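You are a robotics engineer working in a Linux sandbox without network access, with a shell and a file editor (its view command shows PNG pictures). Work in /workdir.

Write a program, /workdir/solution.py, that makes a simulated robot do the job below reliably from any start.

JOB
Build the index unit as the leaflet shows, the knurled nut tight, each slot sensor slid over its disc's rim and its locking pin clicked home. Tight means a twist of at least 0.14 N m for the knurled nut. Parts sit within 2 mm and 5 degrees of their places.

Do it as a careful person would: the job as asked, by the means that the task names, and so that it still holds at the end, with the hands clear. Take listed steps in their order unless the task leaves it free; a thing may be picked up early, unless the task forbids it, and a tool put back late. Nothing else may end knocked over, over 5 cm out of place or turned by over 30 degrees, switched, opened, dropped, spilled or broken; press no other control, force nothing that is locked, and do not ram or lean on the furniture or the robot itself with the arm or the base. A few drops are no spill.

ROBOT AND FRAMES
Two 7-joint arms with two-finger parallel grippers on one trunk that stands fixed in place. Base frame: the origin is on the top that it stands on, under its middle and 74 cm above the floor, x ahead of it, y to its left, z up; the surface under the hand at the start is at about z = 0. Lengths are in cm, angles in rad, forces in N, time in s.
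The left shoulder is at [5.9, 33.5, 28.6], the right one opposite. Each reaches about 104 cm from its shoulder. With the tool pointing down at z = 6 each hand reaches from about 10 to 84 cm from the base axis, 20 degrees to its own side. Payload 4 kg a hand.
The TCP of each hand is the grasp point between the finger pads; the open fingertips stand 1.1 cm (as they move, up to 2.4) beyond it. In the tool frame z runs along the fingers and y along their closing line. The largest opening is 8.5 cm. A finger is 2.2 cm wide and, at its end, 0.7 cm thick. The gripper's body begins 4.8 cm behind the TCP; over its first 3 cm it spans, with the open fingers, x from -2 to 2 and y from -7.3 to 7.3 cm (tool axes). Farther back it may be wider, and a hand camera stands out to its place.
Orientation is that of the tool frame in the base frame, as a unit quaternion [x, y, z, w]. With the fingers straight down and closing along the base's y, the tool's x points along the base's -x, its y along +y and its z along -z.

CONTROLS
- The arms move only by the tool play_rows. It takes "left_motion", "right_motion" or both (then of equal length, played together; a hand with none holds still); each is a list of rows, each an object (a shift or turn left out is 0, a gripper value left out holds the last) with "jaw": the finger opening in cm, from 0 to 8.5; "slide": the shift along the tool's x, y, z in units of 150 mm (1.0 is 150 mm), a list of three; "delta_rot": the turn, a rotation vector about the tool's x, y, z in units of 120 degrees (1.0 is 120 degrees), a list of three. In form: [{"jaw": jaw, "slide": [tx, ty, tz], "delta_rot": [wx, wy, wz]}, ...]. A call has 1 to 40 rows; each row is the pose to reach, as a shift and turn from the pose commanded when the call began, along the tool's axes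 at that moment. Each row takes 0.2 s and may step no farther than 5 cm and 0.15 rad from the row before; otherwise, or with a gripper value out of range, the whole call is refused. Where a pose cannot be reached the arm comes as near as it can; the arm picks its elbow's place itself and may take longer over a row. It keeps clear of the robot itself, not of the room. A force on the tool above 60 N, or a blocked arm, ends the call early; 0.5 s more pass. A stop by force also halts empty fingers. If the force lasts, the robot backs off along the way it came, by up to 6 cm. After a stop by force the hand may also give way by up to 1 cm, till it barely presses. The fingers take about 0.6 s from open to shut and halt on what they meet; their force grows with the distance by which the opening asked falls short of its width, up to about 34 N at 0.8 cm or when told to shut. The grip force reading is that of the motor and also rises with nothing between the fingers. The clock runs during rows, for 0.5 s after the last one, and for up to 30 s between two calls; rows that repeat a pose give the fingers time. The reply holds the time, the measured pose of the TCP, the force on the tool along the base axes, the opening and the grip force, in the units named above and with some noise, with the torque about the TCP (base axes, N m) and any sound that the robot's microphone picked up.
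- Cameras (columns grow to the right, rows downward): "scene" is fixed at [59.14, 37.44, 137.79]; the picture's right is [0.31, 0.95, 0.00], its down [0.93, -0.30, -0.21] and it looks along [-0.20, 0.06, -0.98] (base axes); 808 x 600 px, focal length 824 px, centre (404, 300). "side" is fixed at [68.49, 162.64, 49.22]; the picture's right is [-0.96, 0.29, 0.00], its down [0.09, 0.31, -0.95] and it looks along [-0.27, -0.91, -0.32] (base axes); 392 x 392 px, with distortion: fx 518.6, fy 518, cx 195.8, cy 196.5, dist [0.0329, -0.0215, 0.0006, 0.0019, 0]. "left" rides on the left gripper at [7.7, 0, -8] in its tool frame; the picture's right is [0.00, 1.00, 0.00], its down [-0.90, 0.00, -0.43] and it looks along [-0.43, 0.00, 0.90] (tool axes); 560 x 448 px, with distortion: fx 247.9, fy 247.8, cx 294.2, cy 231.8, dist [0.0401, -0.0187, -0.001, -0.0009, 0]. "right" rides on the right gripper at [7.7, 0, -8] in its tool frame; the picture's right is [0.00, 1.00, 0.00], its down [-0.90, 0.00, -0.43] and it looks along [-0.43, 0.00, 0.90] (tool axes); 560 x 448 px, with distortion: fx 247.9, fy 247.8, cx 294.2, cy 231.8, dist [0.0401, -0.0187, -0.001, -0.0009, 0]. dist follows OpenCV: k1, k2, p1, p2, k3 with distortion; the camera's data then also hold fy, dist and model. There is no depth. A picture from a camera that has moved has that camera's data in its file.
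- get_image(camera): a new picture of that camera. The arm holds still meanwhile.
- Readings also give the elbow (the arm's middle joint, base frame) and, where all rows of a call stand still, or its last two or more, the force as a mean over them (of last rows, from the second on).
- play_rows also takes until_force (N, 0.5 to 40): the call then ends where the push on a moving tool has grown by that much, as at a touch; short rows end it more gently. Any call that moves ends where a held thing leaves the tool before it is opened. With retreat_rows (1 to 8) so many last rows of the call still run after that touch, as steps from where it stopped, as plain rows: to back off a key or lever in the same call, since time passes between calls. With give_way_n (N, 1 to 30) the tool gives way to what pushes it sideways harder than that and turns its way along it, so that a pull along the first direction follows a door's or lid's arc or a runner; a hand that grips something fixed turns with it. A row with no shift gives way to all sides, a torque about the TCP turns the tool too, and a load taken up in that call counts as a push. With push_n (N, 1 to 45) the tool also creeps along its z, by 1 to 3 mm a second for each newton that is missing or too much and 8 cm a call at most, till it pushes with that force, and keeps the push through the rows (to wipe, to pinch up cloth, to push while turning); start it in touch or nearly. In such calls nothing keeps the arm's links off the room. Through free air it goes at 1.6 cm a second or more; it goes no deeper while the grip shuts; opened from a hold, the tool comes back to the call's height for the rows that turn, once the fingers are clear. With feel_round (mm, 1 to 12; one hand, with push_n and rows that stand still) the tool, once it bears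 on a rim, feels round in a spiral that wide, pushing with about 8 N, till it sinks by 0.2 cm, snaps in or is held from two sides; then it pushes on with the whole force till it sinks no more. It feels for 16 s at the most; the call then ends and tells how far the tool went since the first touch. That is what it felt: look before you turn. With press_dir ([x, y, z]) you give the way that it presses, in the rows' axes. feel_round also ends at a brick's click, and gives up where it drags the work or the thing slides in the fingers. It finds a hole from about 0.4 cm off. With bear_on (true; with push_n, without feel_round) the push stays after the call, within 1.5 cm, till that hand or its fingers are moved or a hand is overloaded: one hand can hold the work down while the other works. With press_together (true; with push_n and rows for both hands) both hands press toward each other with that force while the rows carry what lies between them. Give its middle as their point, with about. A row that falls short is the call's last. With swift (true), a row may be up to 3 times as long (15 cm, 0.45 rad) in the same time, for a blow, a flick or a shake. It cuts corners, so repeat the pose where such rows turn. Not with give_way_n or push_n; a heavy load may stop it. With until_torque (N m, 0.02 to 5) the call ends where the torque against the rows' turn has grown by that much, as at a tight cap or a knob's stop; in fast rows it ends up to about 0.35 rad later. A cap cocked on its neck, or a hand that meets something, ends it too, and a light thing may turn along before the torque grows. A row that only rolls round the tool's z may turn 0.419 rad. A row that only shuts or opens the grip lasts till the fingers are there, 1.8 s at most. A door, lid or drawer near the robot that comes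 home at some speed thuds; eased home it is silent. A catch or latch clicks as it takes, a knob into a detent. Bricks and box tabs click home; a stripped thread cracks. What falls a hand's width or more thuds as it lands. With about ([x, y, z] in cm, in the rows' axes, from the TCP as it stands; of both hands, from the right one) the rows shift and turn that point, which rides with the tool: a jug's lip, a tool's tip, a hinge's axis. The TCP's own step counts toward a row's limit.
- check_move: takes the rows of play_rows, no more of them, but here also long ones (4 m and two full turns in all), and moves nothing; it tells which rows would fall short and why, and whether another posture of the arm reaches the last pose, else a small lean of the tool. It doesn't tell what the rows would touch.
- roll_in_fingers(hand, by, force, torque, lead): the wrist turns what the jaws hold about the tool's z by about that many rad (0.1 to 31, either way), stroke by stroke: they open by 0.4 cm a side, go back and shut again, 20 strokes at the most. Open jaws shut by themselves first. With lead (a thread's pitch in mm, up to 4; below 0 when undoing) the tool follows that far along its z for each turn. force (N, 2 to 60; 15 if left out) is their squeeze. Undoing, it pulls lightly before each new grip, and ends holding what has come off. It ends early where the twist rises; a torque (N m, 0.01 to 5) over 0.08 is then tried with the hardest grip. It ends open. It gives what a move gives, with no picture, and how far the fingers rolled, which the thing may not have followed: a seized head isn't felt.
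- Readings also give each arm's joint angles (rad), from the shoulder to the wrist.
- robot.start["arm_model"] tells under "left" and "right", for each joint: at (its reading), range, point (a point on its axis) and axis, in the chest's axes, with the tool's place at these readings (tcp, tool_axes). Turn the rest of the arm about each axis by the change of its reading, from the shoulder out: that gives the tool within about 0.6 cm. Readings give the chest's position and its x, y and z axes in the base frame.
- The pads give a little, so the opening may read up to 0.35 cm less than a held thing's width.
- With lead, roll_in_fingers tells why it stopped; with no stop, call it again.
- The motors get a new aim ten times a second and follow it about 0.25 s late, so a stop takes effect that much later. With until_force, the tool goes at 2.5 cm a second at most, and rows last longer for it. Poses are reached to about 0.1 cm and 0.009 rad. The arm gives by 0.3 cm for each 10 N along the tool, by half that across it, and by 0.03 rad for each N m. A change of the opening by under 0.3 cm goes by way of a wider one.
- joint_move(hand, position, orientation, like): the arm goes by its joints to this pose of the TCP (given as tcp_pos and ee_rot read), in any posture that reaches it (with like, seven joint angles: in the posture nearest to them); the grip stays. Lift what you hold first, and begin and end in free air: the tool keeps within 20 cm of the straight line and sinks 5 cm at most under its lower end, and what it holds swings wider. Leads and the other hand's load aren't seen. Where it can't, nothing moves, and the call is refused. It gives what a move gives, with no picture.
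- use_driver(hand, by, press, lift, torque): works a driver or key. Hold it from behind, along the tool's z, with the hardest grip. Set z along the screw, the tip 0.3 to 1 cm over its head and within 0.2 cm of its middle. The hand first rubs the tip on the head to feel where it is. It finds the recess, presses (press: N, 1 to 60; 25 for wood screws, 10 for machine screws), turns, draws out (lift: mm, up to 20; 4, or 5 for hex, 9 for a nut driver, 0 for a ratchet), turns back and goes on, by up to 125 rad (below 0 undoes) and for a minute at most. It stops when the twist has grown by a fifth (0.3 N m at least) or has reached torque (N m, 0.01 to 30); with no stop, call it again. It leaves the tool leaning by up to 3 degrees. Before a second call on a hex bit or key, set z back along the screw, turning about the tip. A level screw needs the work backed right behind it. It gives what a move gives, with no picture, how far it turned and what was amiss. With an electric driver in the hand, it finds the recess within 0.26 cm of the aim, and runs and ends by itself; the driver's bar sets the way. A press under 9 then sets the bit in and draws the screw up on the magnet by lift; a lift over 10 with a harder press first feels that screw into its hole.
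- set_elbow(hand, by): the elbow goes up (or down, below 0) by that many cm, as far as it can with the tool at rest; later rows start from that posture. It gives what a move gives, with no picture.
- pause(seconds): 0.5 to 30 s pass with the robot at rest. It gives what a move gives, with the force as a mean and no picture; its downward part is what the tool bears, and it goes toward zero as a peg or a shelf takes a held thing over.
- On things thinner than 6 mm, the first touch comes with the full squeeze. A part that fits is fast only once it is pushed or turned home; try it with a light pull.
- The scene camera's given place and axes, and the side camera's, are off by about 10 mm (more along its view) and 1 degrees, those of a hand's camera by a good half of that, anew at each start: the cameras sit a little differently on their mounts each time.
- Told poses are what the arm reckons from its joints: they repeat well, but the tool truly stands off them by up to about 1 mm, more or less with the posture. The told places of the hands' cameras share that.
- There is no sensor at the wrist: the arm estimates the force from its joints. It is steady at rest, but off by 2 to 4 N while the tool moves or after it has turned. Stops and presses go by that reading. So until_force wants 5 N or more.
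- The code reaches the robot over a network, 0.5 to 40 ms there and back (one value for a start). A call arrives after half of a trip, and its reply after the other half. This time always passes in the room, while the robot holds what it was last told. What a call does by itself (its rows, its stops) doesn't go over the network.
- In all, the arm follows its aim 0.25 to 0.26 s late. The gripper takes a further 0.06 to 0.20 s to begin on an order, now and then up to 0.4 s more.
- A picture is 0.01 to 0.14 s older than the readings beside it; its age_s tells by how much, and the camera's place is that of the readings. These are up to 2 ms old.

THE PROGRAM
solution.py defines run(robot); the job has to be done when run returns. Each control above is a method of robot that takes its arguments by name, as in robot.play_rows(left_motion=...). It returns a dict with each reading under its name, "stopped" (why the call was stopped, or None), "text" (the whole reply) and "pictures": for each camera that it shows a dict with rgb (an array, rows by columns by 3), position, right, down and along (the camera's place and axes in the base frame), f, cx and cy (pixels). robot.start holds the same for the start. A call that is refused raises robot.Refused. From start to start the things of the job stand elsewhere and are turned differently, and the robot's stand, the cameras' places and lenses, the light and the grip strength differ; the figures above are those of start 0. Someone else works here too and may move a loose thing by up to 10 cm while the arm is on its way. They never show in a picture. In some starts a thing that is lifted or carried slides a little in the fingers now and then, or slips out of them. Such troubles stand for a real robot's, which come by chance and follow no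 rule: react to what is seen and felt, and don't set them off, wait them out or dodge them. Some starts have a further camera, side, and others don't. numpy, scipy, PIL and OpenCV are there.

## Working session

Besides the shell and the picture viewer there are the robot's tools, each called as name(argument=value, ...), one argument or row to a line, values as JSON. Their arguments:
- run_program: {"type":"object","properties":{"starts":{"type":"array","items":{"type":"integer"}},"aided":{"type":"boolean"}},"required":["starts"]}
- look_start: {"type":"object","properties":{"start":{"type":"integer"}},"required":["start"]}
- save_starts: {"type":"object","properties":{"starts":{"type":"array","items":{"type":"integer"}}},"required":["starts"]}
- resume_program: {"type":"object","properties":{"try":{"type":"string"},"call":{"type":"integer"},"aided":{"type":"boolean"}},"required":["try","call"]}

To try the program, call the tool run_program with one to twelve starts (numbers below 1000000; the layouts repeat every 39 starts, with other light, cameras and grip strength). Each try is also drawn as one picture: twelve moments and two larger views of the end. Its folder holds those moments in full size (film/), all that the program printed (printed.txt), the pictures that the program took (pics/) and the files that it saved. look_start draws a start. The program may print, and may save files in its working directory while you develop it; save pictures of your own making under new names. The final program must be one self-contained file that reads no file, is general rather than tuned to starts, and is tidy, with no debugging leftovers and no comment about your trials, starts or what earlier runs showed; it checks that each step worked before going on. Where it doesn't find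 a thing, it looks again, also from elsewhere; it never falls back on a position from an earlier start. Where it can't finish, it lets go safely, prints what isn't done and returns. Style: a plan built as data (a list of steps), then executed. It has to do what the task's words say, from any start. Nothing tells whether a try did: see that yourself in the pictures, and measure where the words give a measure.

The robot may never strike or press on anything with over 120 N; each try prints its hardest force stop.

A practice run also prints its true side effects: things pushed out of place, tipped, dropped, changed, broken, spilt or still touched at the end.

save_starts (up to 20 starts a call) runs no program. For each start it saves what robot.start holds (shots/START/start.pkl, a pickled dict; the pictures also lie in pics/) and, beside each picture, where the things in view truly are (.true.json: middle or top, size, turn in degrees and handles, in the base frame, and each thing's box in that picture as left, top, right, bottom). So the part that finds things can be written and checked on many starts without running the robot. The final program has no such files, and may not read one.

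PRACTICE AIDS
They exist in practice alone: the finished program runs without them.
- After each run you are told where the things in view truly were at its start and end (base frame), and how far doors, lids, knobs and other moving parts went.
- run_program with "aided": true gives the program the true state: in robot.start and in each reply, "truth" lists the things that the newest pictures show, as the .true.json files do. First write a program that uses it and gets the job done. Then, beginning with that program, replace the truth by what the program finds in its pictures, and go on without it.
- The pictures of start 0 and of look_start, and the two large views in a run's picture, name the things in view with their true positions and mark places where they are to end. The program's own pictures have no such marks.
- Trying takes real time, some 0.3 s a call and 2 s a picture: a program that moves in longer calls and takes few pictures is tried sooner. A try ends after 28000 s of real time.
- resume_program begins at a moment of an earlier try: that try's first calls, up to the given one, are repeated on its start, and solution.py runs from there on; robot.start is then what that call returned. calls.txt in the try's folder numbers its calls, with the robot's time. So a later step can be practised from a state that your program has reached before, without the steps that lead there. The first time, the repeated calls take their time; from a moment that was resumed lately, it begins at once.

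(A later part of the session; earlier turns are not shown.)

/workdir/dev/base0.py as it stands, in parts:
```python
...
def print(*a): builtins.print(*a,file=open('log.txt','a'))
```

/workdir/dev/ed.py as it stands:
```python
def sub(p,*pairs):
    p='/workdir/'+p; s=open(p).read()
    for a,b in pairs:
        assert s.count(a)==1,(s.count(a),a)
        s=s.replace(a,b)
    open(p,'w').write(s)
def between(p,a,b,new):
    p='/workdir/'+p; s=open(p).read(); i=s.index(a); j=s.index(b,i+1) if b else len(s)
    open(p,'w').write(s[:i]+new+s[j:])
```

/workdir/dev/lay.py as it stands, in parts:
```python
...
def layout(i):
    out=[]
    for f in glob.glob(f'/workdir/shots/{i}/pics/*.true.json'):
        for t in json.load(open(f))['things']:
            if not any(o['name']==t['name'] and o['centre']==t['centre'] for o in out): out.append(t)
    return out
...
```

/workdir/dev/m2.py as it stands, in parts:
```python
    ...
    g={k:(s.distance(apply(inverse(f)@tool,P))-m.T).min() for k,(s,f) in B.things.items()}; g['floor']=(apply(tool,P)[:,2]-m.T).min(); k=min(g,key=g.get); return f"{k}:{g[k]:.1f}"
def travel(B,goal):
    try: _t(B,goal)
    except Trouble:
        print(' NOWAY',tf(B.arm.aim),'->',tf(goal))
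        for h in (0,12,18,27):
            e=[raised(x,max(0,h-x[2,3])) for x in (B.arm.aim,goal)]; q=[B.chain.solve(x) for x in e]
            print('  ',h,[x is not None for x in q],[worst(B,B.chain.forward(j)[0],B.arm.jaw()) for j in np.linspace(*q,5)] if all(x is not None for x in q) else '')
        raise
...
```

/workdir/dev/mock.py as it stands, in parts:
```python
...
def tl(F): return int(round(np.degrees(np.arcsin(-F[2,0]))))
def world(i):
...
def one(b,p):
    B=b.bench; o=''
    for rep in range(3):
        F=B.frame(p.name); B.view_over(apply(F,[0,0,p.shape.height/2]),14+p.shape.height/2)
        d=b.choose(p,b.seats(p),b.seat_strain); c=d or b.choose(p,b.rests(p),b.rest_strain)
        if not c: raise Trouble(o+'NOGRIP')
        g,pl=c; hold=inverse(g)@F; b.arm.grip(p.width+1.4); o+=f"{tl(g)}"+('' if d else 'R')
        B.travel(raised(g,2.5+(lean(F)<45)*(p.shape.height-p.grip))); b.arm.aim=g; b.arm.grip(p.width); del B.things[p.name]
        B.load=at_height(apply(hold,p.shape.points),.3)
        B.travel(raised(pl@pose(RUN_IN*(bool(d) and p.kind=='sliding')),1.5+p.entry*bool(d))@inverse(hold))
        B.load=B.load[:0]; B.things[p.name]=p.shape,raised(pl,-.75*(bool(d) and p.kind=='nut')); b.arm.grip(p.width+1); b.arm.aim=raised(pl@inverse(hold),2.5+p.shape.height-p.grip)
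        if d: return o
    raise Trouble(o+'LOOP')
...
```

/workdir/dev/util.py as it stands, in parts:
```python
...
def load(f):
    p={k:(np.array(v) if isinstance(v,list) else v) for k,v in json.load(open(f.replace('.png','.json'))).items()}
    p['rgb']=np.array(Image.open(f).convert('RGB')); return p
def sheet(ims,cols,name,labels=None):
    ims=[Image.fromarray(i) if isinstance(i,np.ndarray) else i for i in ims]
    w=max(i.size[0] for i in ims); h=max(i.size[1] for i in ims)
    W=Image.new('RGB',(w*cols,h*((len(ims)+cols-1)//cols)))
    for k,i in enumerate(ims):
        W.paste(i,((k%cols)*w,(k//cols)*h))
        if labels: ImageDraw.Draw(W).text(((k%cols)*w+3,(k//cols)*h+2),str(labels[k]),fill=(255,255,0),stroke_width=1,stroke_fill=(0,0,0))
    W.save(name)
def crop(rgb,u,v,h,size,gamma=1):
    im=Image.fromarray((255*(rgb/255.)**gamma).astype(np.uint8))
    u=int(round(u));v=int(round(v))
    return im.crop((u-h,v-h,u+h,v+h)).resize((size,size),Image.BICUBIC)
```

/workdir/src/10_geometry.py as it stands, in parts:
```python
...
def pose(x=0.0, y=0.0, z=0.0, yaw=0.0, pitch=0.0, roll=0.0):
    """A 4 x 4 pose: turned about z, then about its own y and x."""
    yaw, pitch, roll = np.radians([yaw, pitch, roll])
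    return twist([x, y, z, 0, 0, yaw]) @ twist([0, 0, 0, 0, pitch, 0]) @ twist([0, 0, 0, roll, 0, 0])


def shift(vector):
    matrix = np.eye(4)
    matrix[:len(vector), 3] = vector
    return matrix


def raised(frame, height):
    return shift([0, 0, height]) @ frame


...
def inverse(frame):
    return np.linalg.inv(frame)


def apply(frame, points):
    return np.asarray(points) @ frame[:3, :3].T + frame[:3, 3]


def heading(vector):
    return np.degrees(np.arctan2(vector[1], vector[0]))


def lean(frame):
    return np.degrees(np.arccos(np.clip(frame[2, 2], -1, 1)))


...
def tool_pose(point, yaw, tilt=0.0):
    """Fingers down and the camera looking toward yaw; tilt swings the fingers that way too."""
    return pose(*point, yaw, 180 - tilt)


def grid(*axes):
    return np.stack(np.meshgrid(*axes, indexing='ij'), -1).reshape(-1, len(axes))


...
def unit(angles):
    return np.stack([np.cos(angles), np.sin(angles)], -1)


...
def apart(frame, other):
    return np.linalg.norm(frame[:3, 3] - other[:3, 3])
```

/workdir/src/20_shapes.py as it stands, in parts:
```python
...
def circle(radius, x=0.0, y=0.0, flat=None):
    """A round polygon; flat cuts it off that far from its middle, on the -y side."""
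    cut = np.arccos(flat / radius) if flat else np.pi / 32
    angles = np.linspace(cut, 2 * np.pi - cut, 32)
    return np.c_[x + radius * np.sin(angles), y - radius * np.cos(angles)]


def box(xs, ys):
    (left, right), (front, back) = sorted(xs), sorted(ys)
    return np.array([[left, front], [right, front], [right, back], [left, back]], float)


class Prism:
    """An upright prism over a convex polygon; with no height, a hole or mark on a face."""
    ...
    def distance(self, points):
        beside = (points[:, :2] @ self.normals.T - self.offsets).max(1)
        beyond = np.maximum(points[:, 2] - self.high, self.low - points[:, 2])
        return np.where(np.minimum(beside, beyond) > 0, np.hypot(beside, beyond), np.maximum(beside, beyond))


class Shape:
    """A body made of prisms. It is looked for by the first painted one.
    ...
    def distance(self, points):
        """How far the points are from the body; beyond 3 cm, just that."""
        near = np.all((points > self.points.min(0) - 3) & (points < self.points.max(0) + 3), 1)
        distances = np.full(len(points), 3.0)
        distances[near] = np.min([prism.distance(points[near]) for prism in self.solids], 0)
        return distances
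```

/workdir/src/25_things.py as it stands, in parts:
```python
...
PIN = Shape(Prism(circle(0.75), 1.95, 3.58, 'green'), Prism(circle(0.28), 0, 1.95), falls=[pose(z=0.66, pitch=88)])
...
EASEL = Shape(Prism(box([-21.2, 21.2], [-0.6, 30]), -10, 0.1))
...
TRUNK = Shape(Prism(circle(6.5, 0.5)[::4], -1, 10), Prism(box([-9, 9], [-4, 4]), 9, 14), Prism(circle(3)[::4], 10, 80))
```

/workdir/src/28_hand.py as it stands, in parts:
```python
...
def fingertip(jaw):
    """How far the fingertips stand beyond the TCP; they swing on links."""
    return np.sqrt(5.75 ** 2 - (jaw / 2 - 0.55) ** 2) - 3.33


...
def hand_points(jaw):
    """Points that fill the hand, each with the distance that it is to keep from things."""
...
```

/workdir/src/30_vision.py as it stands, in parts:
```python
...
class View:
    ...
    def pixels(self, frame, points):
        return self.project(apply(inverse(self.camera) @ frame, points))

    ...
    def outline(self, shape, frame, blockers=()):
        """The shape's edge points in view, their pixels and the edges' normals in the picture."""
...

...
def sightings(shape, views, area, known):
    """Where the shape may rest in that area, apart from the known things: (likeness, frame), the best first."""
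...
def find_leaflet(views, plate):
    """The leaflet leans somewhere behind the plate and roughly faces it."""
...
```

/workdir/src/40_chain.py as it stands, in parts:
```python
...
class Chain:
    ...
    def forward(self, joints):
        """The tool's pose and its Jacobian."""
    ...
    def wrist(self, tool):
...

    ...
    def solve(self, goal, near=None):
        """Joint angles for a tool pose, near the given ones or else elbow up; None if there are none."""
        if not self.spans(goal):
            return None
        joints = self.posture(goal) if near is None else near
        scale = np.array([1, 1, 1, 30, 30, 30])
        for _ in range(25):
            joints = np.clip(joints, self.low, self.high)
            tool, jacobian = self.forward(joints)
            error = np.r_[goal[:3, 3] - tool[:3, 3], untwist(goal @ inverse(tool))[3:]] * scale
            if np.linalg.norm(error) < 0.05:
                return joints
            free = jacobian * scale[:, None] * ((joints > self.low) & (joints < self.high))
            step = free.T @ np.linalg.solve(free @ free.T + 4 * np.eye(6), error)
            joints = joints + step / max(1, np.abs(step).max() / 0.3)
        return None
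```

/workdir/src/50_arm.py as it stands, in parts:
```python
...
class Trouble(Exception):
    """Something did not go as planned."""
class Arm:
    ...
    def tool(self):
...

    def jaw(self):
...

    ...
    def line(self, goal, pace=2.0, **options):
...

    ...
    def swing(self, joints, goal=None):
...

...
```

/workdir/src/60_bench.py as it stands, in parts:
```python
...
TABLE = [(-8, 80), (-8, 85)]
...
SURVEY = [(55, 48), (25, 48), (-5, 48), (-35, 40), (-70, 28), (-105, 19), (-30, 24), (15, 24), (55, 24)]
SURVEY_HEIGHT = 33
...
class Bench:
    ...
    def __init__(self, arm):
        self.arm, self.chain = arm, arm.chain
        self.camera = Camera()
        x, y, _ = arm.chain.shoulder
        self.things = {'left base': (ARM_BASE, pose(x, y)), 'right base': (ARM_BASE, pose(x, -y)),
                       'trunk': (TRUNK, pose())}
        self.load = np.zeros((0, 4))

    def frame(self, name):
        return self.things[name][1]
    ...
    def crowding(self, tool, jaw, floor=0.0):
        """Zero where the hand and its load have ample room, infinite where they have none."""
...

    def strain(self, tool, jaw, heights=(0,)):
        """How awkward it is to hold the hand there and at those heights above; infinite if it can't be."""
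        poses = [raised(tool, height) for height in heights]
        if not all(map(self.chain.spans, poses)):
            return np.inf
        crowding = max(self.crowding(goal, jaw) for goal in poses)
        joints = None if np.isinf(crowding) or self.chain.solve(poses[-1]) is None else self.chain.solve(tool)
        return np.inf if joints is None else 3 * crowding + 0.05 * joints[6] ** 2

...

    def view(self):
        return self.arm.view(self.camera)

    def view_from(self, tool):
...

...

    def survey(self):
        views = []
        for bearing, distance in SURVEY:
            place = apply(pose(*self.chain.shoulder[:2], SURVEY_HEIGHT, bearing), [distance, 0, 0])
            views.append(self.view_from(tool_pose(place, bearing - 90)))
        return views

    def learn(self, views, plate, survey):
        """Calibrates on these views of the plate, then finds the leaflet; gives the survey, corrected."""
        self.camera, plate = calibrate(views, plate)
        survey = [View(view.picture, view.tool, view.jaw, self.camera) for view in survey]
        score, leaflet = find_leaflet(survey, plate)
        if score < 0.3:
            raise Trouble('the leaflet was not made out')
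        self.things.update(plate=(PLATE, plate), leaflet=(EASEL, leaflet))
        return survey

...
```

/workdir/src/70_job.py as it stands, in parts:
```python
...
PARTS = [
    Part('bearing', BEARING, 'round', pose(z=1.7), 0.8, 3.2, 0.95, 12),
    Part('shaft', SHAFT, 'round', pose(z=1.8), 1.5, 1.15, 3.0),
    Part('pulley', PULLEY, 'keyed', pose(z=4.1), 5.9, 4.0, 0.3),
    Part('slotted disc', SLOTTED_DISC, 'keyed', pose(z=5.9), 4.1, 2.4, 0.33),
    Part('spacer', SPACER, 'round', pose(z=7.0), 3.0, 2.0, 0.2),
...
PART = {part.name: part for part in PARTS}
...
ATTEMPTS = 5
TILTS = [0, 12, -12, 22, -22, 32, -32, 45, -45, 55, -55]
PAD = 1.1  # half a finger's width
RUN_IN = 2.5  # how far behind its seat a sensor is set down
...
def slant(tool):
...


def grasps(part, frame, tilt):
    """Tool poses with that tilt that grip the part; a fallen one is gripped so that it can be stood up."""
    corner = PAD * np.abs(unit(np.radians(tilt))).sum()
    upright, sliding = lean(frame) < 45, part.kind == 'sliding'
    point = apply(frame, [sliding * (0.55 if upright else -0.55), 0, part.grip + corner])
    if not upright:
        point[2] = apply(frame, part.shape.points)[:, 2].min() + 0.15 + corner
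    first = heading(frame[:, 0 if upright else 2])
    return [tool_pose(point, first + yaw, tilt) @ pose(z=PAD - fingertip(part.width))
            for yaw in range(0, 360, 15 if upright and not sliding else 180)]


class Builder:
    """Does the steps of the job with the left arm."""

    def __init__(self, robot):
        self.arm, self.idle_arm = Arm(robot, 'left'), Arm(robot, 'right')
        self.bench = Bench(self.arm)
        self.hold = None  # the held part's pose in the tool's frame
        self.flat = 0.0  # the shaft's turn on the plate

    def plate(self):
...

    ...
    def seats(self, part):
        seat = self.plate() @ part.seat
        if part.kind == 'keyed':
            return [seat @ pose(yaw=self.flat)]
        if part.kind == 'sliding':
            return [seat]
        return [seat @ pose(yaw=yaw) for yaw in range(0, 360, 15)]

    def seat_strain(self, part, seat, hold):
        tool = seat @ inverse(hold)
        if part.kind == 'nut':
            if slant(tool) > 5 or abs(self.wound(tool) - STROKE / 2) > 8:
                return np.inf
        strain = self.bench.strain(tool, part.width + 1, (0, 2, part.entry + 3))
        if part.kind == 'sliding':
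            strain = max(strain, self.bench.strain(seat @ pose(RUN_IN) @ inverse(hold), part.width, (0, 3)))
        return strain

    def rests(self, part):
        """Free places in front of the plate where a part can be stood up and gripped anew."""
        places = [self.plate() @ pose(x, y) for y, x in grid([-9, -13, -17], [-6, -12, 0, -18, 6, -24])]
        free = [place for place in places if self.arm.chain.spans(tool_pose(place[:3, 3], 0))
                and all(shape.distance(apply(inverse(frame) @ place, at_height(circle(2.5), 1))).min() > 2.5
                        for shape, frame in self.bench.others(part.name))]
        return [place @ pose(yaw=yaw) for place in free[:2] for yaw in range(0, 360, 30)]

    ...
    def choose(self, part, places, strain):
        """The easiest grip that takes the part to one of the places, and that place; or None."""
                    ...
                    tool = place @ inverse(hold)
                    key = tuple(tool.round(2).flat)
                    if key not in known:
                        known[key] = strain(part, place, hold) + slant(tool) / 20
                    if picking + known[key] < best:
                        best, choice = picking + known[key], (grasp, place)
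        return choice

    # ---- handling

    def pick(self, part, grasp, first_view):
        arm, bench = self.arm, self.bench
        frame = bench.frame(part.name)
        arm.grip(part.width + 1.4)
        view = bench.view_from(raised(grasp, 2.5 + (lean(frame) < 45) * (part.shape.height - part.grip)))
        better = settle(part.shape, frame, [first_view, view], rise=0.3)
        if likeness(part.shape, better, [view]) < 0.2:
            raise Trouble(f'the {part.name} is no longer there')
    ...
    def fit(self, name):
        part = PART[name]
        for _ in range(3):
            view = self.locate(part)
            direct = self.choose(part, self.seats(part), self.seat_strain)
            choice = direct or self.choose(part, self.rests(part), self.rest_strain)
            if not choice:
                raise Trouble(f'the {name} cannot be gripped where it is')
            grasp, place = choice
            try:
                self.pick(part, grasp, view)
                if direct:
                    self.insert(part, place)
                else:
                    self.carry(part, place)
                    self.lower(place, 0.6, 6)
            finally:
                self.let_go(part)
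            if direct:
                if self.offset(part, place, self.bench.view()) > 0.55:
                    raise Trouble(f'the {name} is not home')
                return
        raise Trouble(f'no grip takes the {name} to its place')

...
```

```bash
cd /workdir && python3 - <<'E'
exec(open('dev/ed.py').read())
between('src/40_chain.py','            free = jacobian','            joints = joints + step','''            step = np.zeros(7)
            for _ in range(2):
                free = jacobian * scale[:, None] * np.where(step < 0, joints > self.low, (joints < self.high) | (step == 0))
                step = free.T @ np.linalg.solve(free @ free.T + 4 * np.eye(6), error)
''')
between('src/60_bench.py','    def travel','    def view(self)','''    def leg(self, start, joints, goal):
        """The lowest free way up, over and down to goal: the poses and joint angles of its swing; or None."""
        for height in range(0, 50, 3):
            if 0 < height < min(start[2, 3], goal[2, 3]):
                continue
            ends = [raised(end, max(0, height - end[2, 3])) for end in (start, goal)]
            first, last = self.chain.solve(ends[0], joints), self.chain.solve(ends[1])
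            if first is None or last is None:
                continue
            way = np.linspace(first, last, int(np.abs((last - first) * [40, 40, 20, 30, 15, 15, 6]).max()) + 2)
            floor = 9 if apart(*ends) > 12 else 1
            if all(self.crowding(self.chain.forward(angles)[0], self.arm.jaw(), floor) < 0.5 for angles in way):
                return ends, way
        return None

    def stopovers(self, goal):
        """The poses through which the hand gets to goal."""
        start, joints = self.arm.aim, self.arm.joints()
        if self.leg(start, joints, goal):
            return [goal]
        bearings = sorted(range(-160, 61, 20), key=lambda angle: abs(angle - heading(self.chain.wrist(goal))))
        for bearing, yaw in grid(bearings, [-90, 90]):
            hub = self.lookout(bearing, 17, yaw)
            if self.leg(hub, None, goal) and self.leg(start, joints, hub):
                return [hub, goal]
        raise Trouble('there is no free way')

    def travel(self, goal):
        arm = self.arm
        self.shunned.append(goal)
        for stop in self.stopovers(goal):
            (up, over), way = self.leg(arm.aim, arm.joints(), stop) or self.leg(arm.aim, None, stop)
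            swings = [(way[len(way) // 2], None)] * int(np.ptp(way, axis=0)[:6].max() > 1.2) + [(way[-1], over)]
            if not ((apart(arm.aim, up) == 0 or arm.line(up)) and all(arm.swing(*swing) for swing in swings)
                    and (apart(over, stop) == 0 or arm.line(stop))):
                self.shunned.pop()
                raise Trouble(f'the arm was stopped on its way: {arm.reply["stopped"]}')
        self.shunned.pop()

''')
between('src/60_bench.py','    def survey','    def learn','''    def lookout(self, bearing, distance, yaw=-90):
        return tool_pose(apply(pose(*self.chain.shoulder[:2], SURVEY_HEIGHT, bearing), [distance, 0, 0]), bearing + yaw)

    def survey(self):
        return [self.view_from(self.lookout(*place)) for place in SURVEY]

''')
sub('src/60_bench.py',("        self.load = np.zeros((0, 4))\n","        self.load = np.zeros((0, 4))\n        self.shunned = []  # poses that the arm did not get to\n"),
("        if not all(map(self.chain.spans, poses)):","        shunned = any(np.allclose(tool[:2], bad[:2], atol=[0.2, 0.2, 0.1, 1]) for bad in self.shunned)\n        if shunned or not all(map(self.chain.spans, poses)):"))
between('src/70_job.py','def grasps','class Builder','''def grasps(part, frame, tilt):
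    """Tool poses with that tilt that grip the part, as it stands or lies."""
    corner = PAD * np.abs(unit(np.radians(tilt))).sum()
    upright, sliding = lean(frame) < 45, part.kind == 'sliding'
    first = heading(frame[:, 0 if upright else 2])
    for yaw in range(0, 360, 180 if not upright else 90 if sliding else 15):
        point = apply(frame, [sliding * (0.55 if upright and yaw % 180 == 0 else -0.55), 0, part.grip + corner])
        if not upright:
            point[2] = apply(frame, part.shape.points)[:, 2].min() + 0.15 + corner
        yield tool_pose(point, first + yaw, tilt) @ pose(z=PAD - fingertip(part.width))


''')
sub('src/70_job.py',('''        if part.kind == 'sliding':
            strain = max(''','''        if part.kind == 'sliding':
            if abs(hold[1, 1]) < 0.9:
                return np.inf
            strain = max('''),
('''    def rests(self, part):
        """Free places in front of the plate where a part can be stood up and gripped anew."""''','''    def rests(self, part, posture=np.eye(4)):
        """Free places in front of the plate where a part can be set down and gripped anew."""'''),
("return [place @ pose(yaw=yaw) for place in free","return [place @ pose(yaw=yaw) @ posture for place in free"),
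('''    # ---- handling
''','''    def plan_move(self, part):
        """A grip, a place, and whether that is the part's seat; else it is only stood up or brought into the open."""
        frame = self.bench.frame(part.name)
        if choice := self.choose(part, self.seats(part), self.seat_strain):
            return *choice, True
        for posture in np.eye(4), shift(-frame[:2, 3]) @ frame:
            if choice := self.choose(part, self.rests(part, posture), self.rest_strain):
                return *choice, False
        raise Trouble(f'the {part.name} cannot be gripped where it is')

    # ---- handling
'''))
between('src/70_job.py',"            direct = self.choose","            try:","            grasp, place, direct = self.plan_move(part)\n")
sub('dev/mock.py',("""        d=b.choose(p,b.seats(p),b.seat_strain); c=d or b.choose(p,b.rests(p),b.rest_strain)
        if not c: raise Trouble(o+'NOGRIP')
        g,pl=c;""","""        try: g,pl,d=b.plan_move(p)
        except Trouble: raise Trouble(o+'NOGRIP')
       """))
E
cd dev; sed -i 's/\[-10:\]/[:12]/' m2.py; (python3 m2.py 7 17 30 >/tmp/a.txt & python3 m2.py 31 35 37 > /tmp/b.txt; wait); cat /tmp/a.txt /tmp/b.txt | tr -d "'"; (python3 mock.py 7 17 30 & python3 mock.py 31 35 37; wait)
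```

```text
7 short sensor 32R0R0RLOOP [31.  40.9  0. ] 105 0 r 26.3 az 18
17 short sensor NOGRIP [3.4 9.2 0. ] 87 0 r 24.0 az -96
   [(0, trunk:-2.5, True), (0, trunk:-2.5, True), (12, trunk:-3.9, True), (12, trunk:-2.9, True), (12, trunk:-2.7, True), (-12, trunk:-2.7, True), (-12, trunk:-3.9, True), (-12, trunk:-2.9, True), (22, trunk:-4.1, True), (22, trunk:-3.0, True), (22, trunk:-2.8, True), (-22, trunk:-2.8, True)] 24
35 second pin NOGRIP [29.3  5.9  0.7] -47 88 r 35.7 az -49
   [(0, leaflet:-1.9, True), (0, leaflet:-1.9, True), (12, leaflet:-1.1, True), (12, leaflet:-3.0, True), (-12, leaflet:-3.0, True), (-12, leaflet:-1.1, True), (22, leaflet:-0.8, True), (22, leaflet:-3.5, True), (-22, leaflet:-3.5, True), (-22, leaflet:-0.8, True), (32, leaflet:-3.6, True), (-32, leaflet:-3.6, True)] 24
31 c10 0 22 0 0 0 0 0 0 0 -12 0R22 16s
35 c9 0 0 22 12 22 0 0 0 -12 -45 [second pin:NOGRIP] 12s
7 c8 22 0 12 0 0 0 0 [short sensor:32R0R0RLOOP] 55 -45 22 41s
37 c9 0 12 12 0 0 0 0 0 22R0 0 32 27s
17 c8 12 32 -45 0 22 0 0 [short sensor:NOGRIP] 22R0 32 12 25s
30 c9 0 0 0 0 0 0 -12R0 0 12R0 -12 12 20s
```

```bash
cd /workdir/dev && cat > v2.py <<'E'
from lib import *
cal=pickle.load(open('cal_survey.pkl','rb')); ims=[]
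for i,pt,ks,h in ((17,[2,4,8],(3,4,5),110),(35,[30,7,1],(3,4,6),50)):
    cam,P=cal[i][:2]; vs=survey(i,cam,3)
    for k in ks:
        v=vs[k]; c=v.pixels(np.eye(4),np.array([pt],float))[0].round(); im=crop(v.picture['rgb'],*c,h,330,.7); d=ImageDraw.Draw(im)
        for u,w in (v.outline(TRUNK,np.eye(4))[1]-c+h+.5)*165/h: d.point([u,w],fill=(255,0,255))
        ims.append(im)
    if i==35:
        s,L=find_leaflet(vs,P); print(L[:3,3],heading(L[:,0]),P[:3,3])
        for s,F in sightings(PIN,vs,TABLE,[(EASEL,L)])[:3]: print(s,F[:3,3],heading(F[:,2]),lean(F))
sheet(ims,3,'/tmp/a.png')
E
python3 v2.py
```

```text
[49.187 22.925  0.558] -141.3905846879081 [35.97  33.212  0.115]
0.6720608509837082 [16.463 25.39   0.017] 0.0 0.0
0.17741053506049684 [29.236  6.06   0.673] -47.34423887577436 88.0
0.02665574490719615 [31.87   4.999 -0.011] 0.0 0.0
```

View /tmp/a.png

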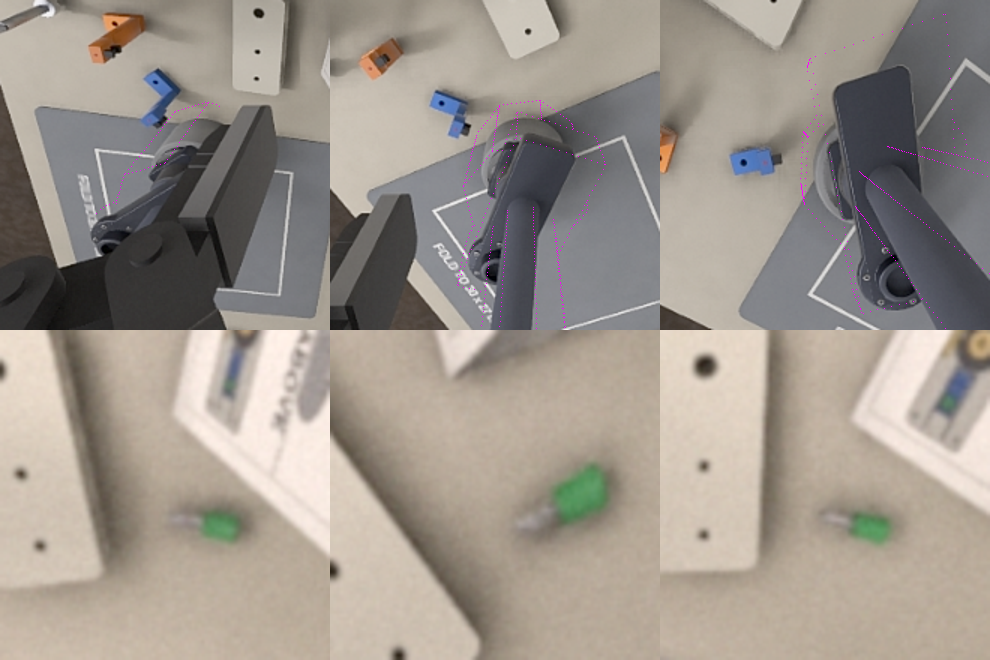

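```bash
cd /workdir && python3 - <<'E'
exec(open('dev/ed.py').read())
between('src/25_things.py','TRUNK = ',None,'''TRUNK = Shape(Prism(circle(5.5)[::2], -1, 10), Prism(box([-10.5, 7.5], [-3, 3]), 9, 14), Prism(circle(1.8)[::4], 10, 80))
''')
between('src/70_job.py','def grasps','class Builder','''def grasps(part, frame, tilt):
    """Tool poses with that tilt that grip the part, as it stands or lies."""
    corner, upright = PAD * np.abs(unit(np.radians(tilt))).sum(), lean(frame) < 45
    if part.kind != 'sliding':
        holds = [(0, part.grip, range(0, 360, 15 if upright else 180))]
    else:
        holds = [(-0.55, part.grip, (90, 270) if upright else (0, 180))] + upright * [
            (x, height, (0, 180)) for x, height in ((0.55, part.grip), (-0.15, part.grip + 0.8), (3.1, 0.35))]
    for x, height, yaws in holds:
        point = apply(frame, [x, 0, height + corner])
        if not upright:
            point[2] = apply(frame, part.shape.points)[:, 2].min() + 0.15 + corner
        for yaw in yaws:
            yield tool_pose(point, heading(frame[:, 0 if upright else 2]) + yaw, tilt) @ pose(z=PAD - fingertip(part.width))


''')
sub('src/70_job.py',('''            if abs(hold[1, 1]) < 0.9:
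                return np.inf
''',''),("TILTS = [0, 12,","TILTS = [0, 5, -5, 12,"),("slant(tool) > 5 or","slant(tool) > 3 or"))
sub('dev/mock.py',("    n=len([","    if i==35: B.things['leaflet']=EASEL,pose(49.19,22.93,.4,-141.4,roll=60)\n    n=len(["))
E
cd dev; sed -i 's/((17,\[2,4,8\],(3,4,5),110),(35,\[30,7,1\],(3,4,6),50))/((17,[0,2,8],(4,5),110),(7,[0,2,8],(5,),110))/' v2.py; python3 v2.py; (python3 m2.py 7 35 >/tmp/a.txt & python3 m2.py 17  > /tmp/b.txt; wait); cat /tmp/a.txt /tmp/b.txt | tr -d "'"
```

```text
Traceback (most recent call last):
  File "/workdir/dev/m2.py", line 21, in <module>
    try: one(b,p)
         ~~~^^^^^
  File "/workdir/dev/mock.py", line 36, in one
    try: g,pl,d=b.plan_move(p)
                ~~~~~~~~~~~^^^
  File "/workdir/src/70_job.py", line 167, in plan_move
    if choice := self.choose(part, self.seats(part), self.seat_strain):
                 ~~~~~~~~~~~^^^^^^^^^^^^^^^^^^^^^^^^^^^^^^^^^^^^^^^^^^
  File "/workdir/src/70_job.py", line 152, in choose
    for grasp in grasps(part, frame, tilt):
                 ~~~~~~^^^^^^^^^^^^^^^^^^^
  File "/workdir/src/70_job.py", line 51, in grasps
    holds = [(-0.55, part.grip, (90, 270) if upright else (0, 180))] + upright * [
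                                                                       ~~~~~~~~^~~
TypeError: can't multiply sequence by non-int of type 'numpy.bool'
Traceback (most recent call last):
  File "/workdir/dev/m2.py", line 21, in <module>
    try: one(b,p)
         ~~~^^^^^
  File "/workdir/dev/mock.py", line 36, in one
    try: g,pl,d=b.plan_move(p)
                ~~~~~~~~~~~^^^
  File "/workdir/src/70_job.py", line 167, in plan_move
    if choice := self.choose(part, self.seats(part), self.seat_strain):
                 ~~~~~~~~~~~^^^^^^^^^^^^^^^^^^^^^^^^^^^^^^^^^^^^^^^^^^
  File "/workdir/src/70_job.py", line 152, in choose
    for grasp in grasps(part, frame, tilt):
                 ~~~~~~^^^^^^^^^^^^^^^^^^^
  File "/workdir/src/70_job.py", line 51, in grasps
    holds = [(-0.55, part.grip, (90, 270) if upright else (0, 180))] + upright * [
                                                                       ~~~~~~~~^~~
TypeError: can't multiply sequence by non-int of type 'numpy.bool'
```

View /tmp/a.png

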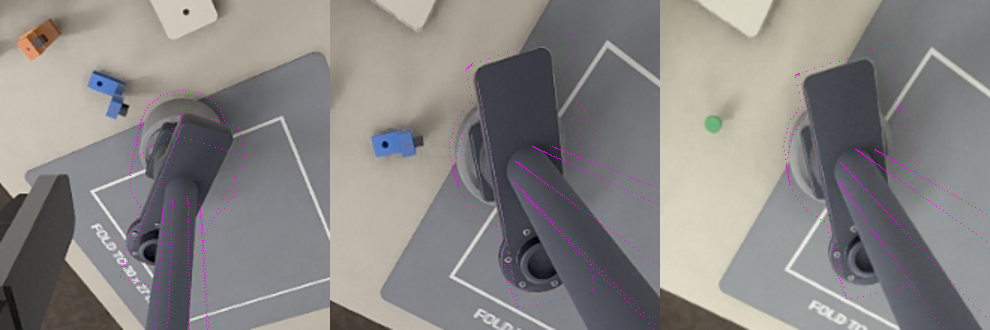

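```bash
cd /workdir/dev && cat > v3.py <<'E'
from lib import *
cal=pickle.load(open('cal_survey.pkl','rb')); vs=survey(17,cal[17][0],3)[4:6]
cs=[v.pixels(np.eye(4),np.array([[0,2,8.]]))[0].round() for v in vs]
for n,a,b in (('x+y+',(183,113),(143,66)),('x+y-',(235,137),(221,46)),('pole',(181,193),(203,170)),('ring',(152,250),(210,260)),('ring screw',(136,227),(179,258))):
    px=[np.array(p)*110/165-110+c for p,c in zip((a,b),cs)]
    r=least_squares(lambda X:np.ravel([v.pixels(np.eye(4),X[None])[0]-p for v,p in zip(vs,px)]),[0,0,10.]); print(n,r.x,np.abs(r.fun).max().round(1))
print([v.camera[:3,3] for v in vs])
E
python3 v3.py; python3 -c "
from PIL import Image
Image.open('/workdir/start0/pics/000_side.png').crop((170,40,392,260)).resize((444,440)).save('/tmp/a.png')"
```

```text
x+y+ [7.468 2.574 9.758] 0.5
x+y- [ 7.182 -2.688 10.655] 0.2
pole [-0.554 -0.267 10.958] 1.3
ring [-7.574  0.44  12.294] 1.0
ring screw [-8.18   2.465  9.173] 0.5
[array([22.806,  8.218, 40.604]), array([ 6.339,  5.989, 40.659])]
```

View /tmp/a.png

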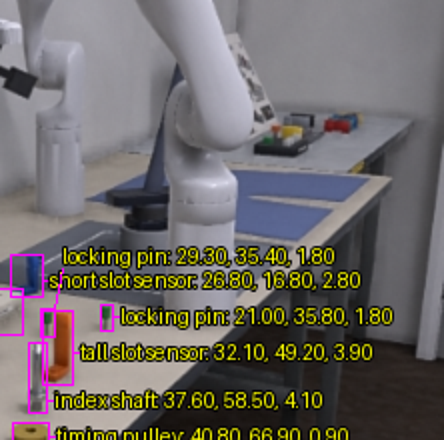

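```bash
cd /workdir && python3 - <<'E'
exec(open('dev/ed.py').read())
between('src/25_things.py','TRUNK = ',None,'''TRUNK = Shape(Prism(circle(5.5)[::2], -1, 8), Prism(box([-11, 7.5], [-2.9, 2.9]), 6, 11), Prism(box([-11, 1.7], [-2, 2]), 10, 80))
''')
sub('src/70_job.py',("+ upright * [","+ int(upright) * ["))
E
cd dev; (python3 m2.py 7 35 >/tmp/a.txt & python3 m2.py 17  > /tmp/b.txt; wait); cat /tmp/a.txt /tmp/b.txt | tr -d "'"
```

```text
7 short sensor 32R0R0RLOOP [31.  40.9  0. ] 15 0 r 26.3 az 18
35 second pin NOGRIP [29.3  5.9  0.7] -47 88 r 35.7 az -49
   [(0, leaflet:-1.7, True), (0, leaflet:-1.9, True), (5, leaflet:-1.6, True), (5, leaflet:-2.3, True), (-5, leaflet:-2.3, True), (-5, leaflet:-1.7, True), (12, leaflet:-1.0, True), (12, leaflet:-3.1, True), (-12, leaflet:-3.1, True), (-12, leaflet:-1.0, True), (22, leaflet:-0.7, True), (22, leaflet:-3.6, True)] 24
17 short sensor NOGRIP [3.4 9.2 0. ] 87 0 r 24.0 az -96
   [(0, trunk:-1.1, True), (0, trunk:-1.1, True), (0, trunk:-2.8, True), (0, trunk:-0.5, True), (5, trunk:-1.0, True), (5, trunk:-1.1, True), (5, trunk:-3.4, True), (5, trunk:-2.9, True), (-5, trunk:-1.1, True), (-5, trunk:-1.0, True), (-5, trunk:-1.2, True), (-5, trunk:-1.8, True)] 24
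```

```bash
cd /workdir/dev && cat > m3.py <<'E'
from mock import *
np.set_printoptions(precision=1)
def tf(F): return f"{F[:3,3]} y{heading(F[:,1])-90:.0f} t{tl(F)}"
def worst(B,tool,jaw,hs):
    P,m=np.hsplit(hand_points(round(jaw,1)),[3]); best=(9,)
    for h in hs:
      for k,(s,f) in B.things.items():
        d=s.distance(apply(inverse(f)@raised(tool,h),P)); j=(d-m[:,0]).argmin()
        if d[j]-m[j,0]<best[0]: best=(round(d[j]-m[j,0],1),k,round(d[j],1),h,P[j])
    return best
for i,name in ((17,'short sensor'),(35,'second pin')):
    b,n=world(i); B=b.bench; p=PART[name]; F=B.frame(name)
    c=[(worst(B,g,p.width+1.4,(0,2,5,12)),g) for t in TILTS for g in grasps(p,F,t) if B.chain.solve(g) is not None]
    for w,g in sorted(c,key=lambda x:-x[0][0])[:3]: print(i,*w,tf(g))
b,n=world(7); B=b.bench
for p in PARTS[:7]: B.things[p.name]=p.shape,b.plate()@p.seat
p=PARTS[7]; S=b.plate()@p.seat; print(b.plate()[:3,3])
c=[(min(worst(B,g,3,(0,2,3.3)),worst(B,shift(S[:3,0]*RUN_IN)@g,2,(0,3)),key=lambda w:w[0]),g) for t in TILTS for g in grasps(p,S,t) if B.chain.solve(g) is not None and B.chain.solve(shift(S[:3,0]*RUN_IN)@g) is not None]
for w,g in sorted(c,key=lambda x:-x[0][0])[:5]: print(7,*w,tf(g))
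print([(t,round(np.linalg.norm(B.chain.wrist(shift(S[:3,0]*RUN_IN)@g)),1)) for t in (0,5,12,22,32) for g in list(grasps(p,S,t))[2:4]],S[:3,3])
print(sorted((round(np.hypot(t['centre'][0]+10.9-6,t['centre'][1]+18-33)),i) for i in range(39) for t in layout(i) if t['name']=='shaft board')[:8])
E
python3 m3.py | sed 's/np.float64//g'
```

```text
17 -0.5 trunk 0.8 12 [ -6.3  -1.5 -14. ] [3.3 9.  6.6] y-93 t0
17 -0.9 trunk -0.3 0 [ 2.   6.1 -5.3] [3.6 8.6 6. ] y-183 t12
17 -0.9 trunk -0.3 0 [-2.  -6.1 -5.3] [3.6 8.6 6. ] y-3 t-12
35 -0.7 leaflet -0.1 0 [-2.   5.1 -3.8] [31.3  3.7  2.8] y-47 t22
35 -0.7 leaflet -0.1 0 [ 2.  -5.1 -3.8] [31.3  3.7  2.8] y-227 t-22
35 -1.0 leaflet -0.4 0 [-2.   5.1 -3.8] [31.4  3.6  2.7] y-47 t12
[28.9 26.1  0. ]
7 -0.2 home disc 0.0 0 [ 1.1 -1.5 -0.5] [26.6 23.8  8. ] y-135 t12
7 -0.2 home disc 0.0 0 [-1.1 -1.5 -0.5] [26.6 23.8  8. ] y45 t-12
7 -0.3 home disc -0.1 0 [ 1.1 -1.5 -0.5] [26.7 23.9  8. ] y-135 t22
7 -0.3 home disc -0.1 0 [-1.1 -1.5 -0.5] [26.7 23.9  8. ] y45 t-22
7 -0.4 nut 0.2 0 [ 1.   1.3 -4.7] [26.9 24.1  8. ] y-135 t32
[(0, (23.5)), (0, (23.5)), (5, (24.2)), (5, (23.1)), (12, (25.5)), (12, (23.0)), (22, (27.8)), (22, (23.6)), (32, (30.6)), (32, (25.0))] [26.3 23.5  1.2]
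[(24, 7), (24, 17), (24, 26), (30, 8), (30, 10), (30, 13), (30, 19), (30, 29)]
```

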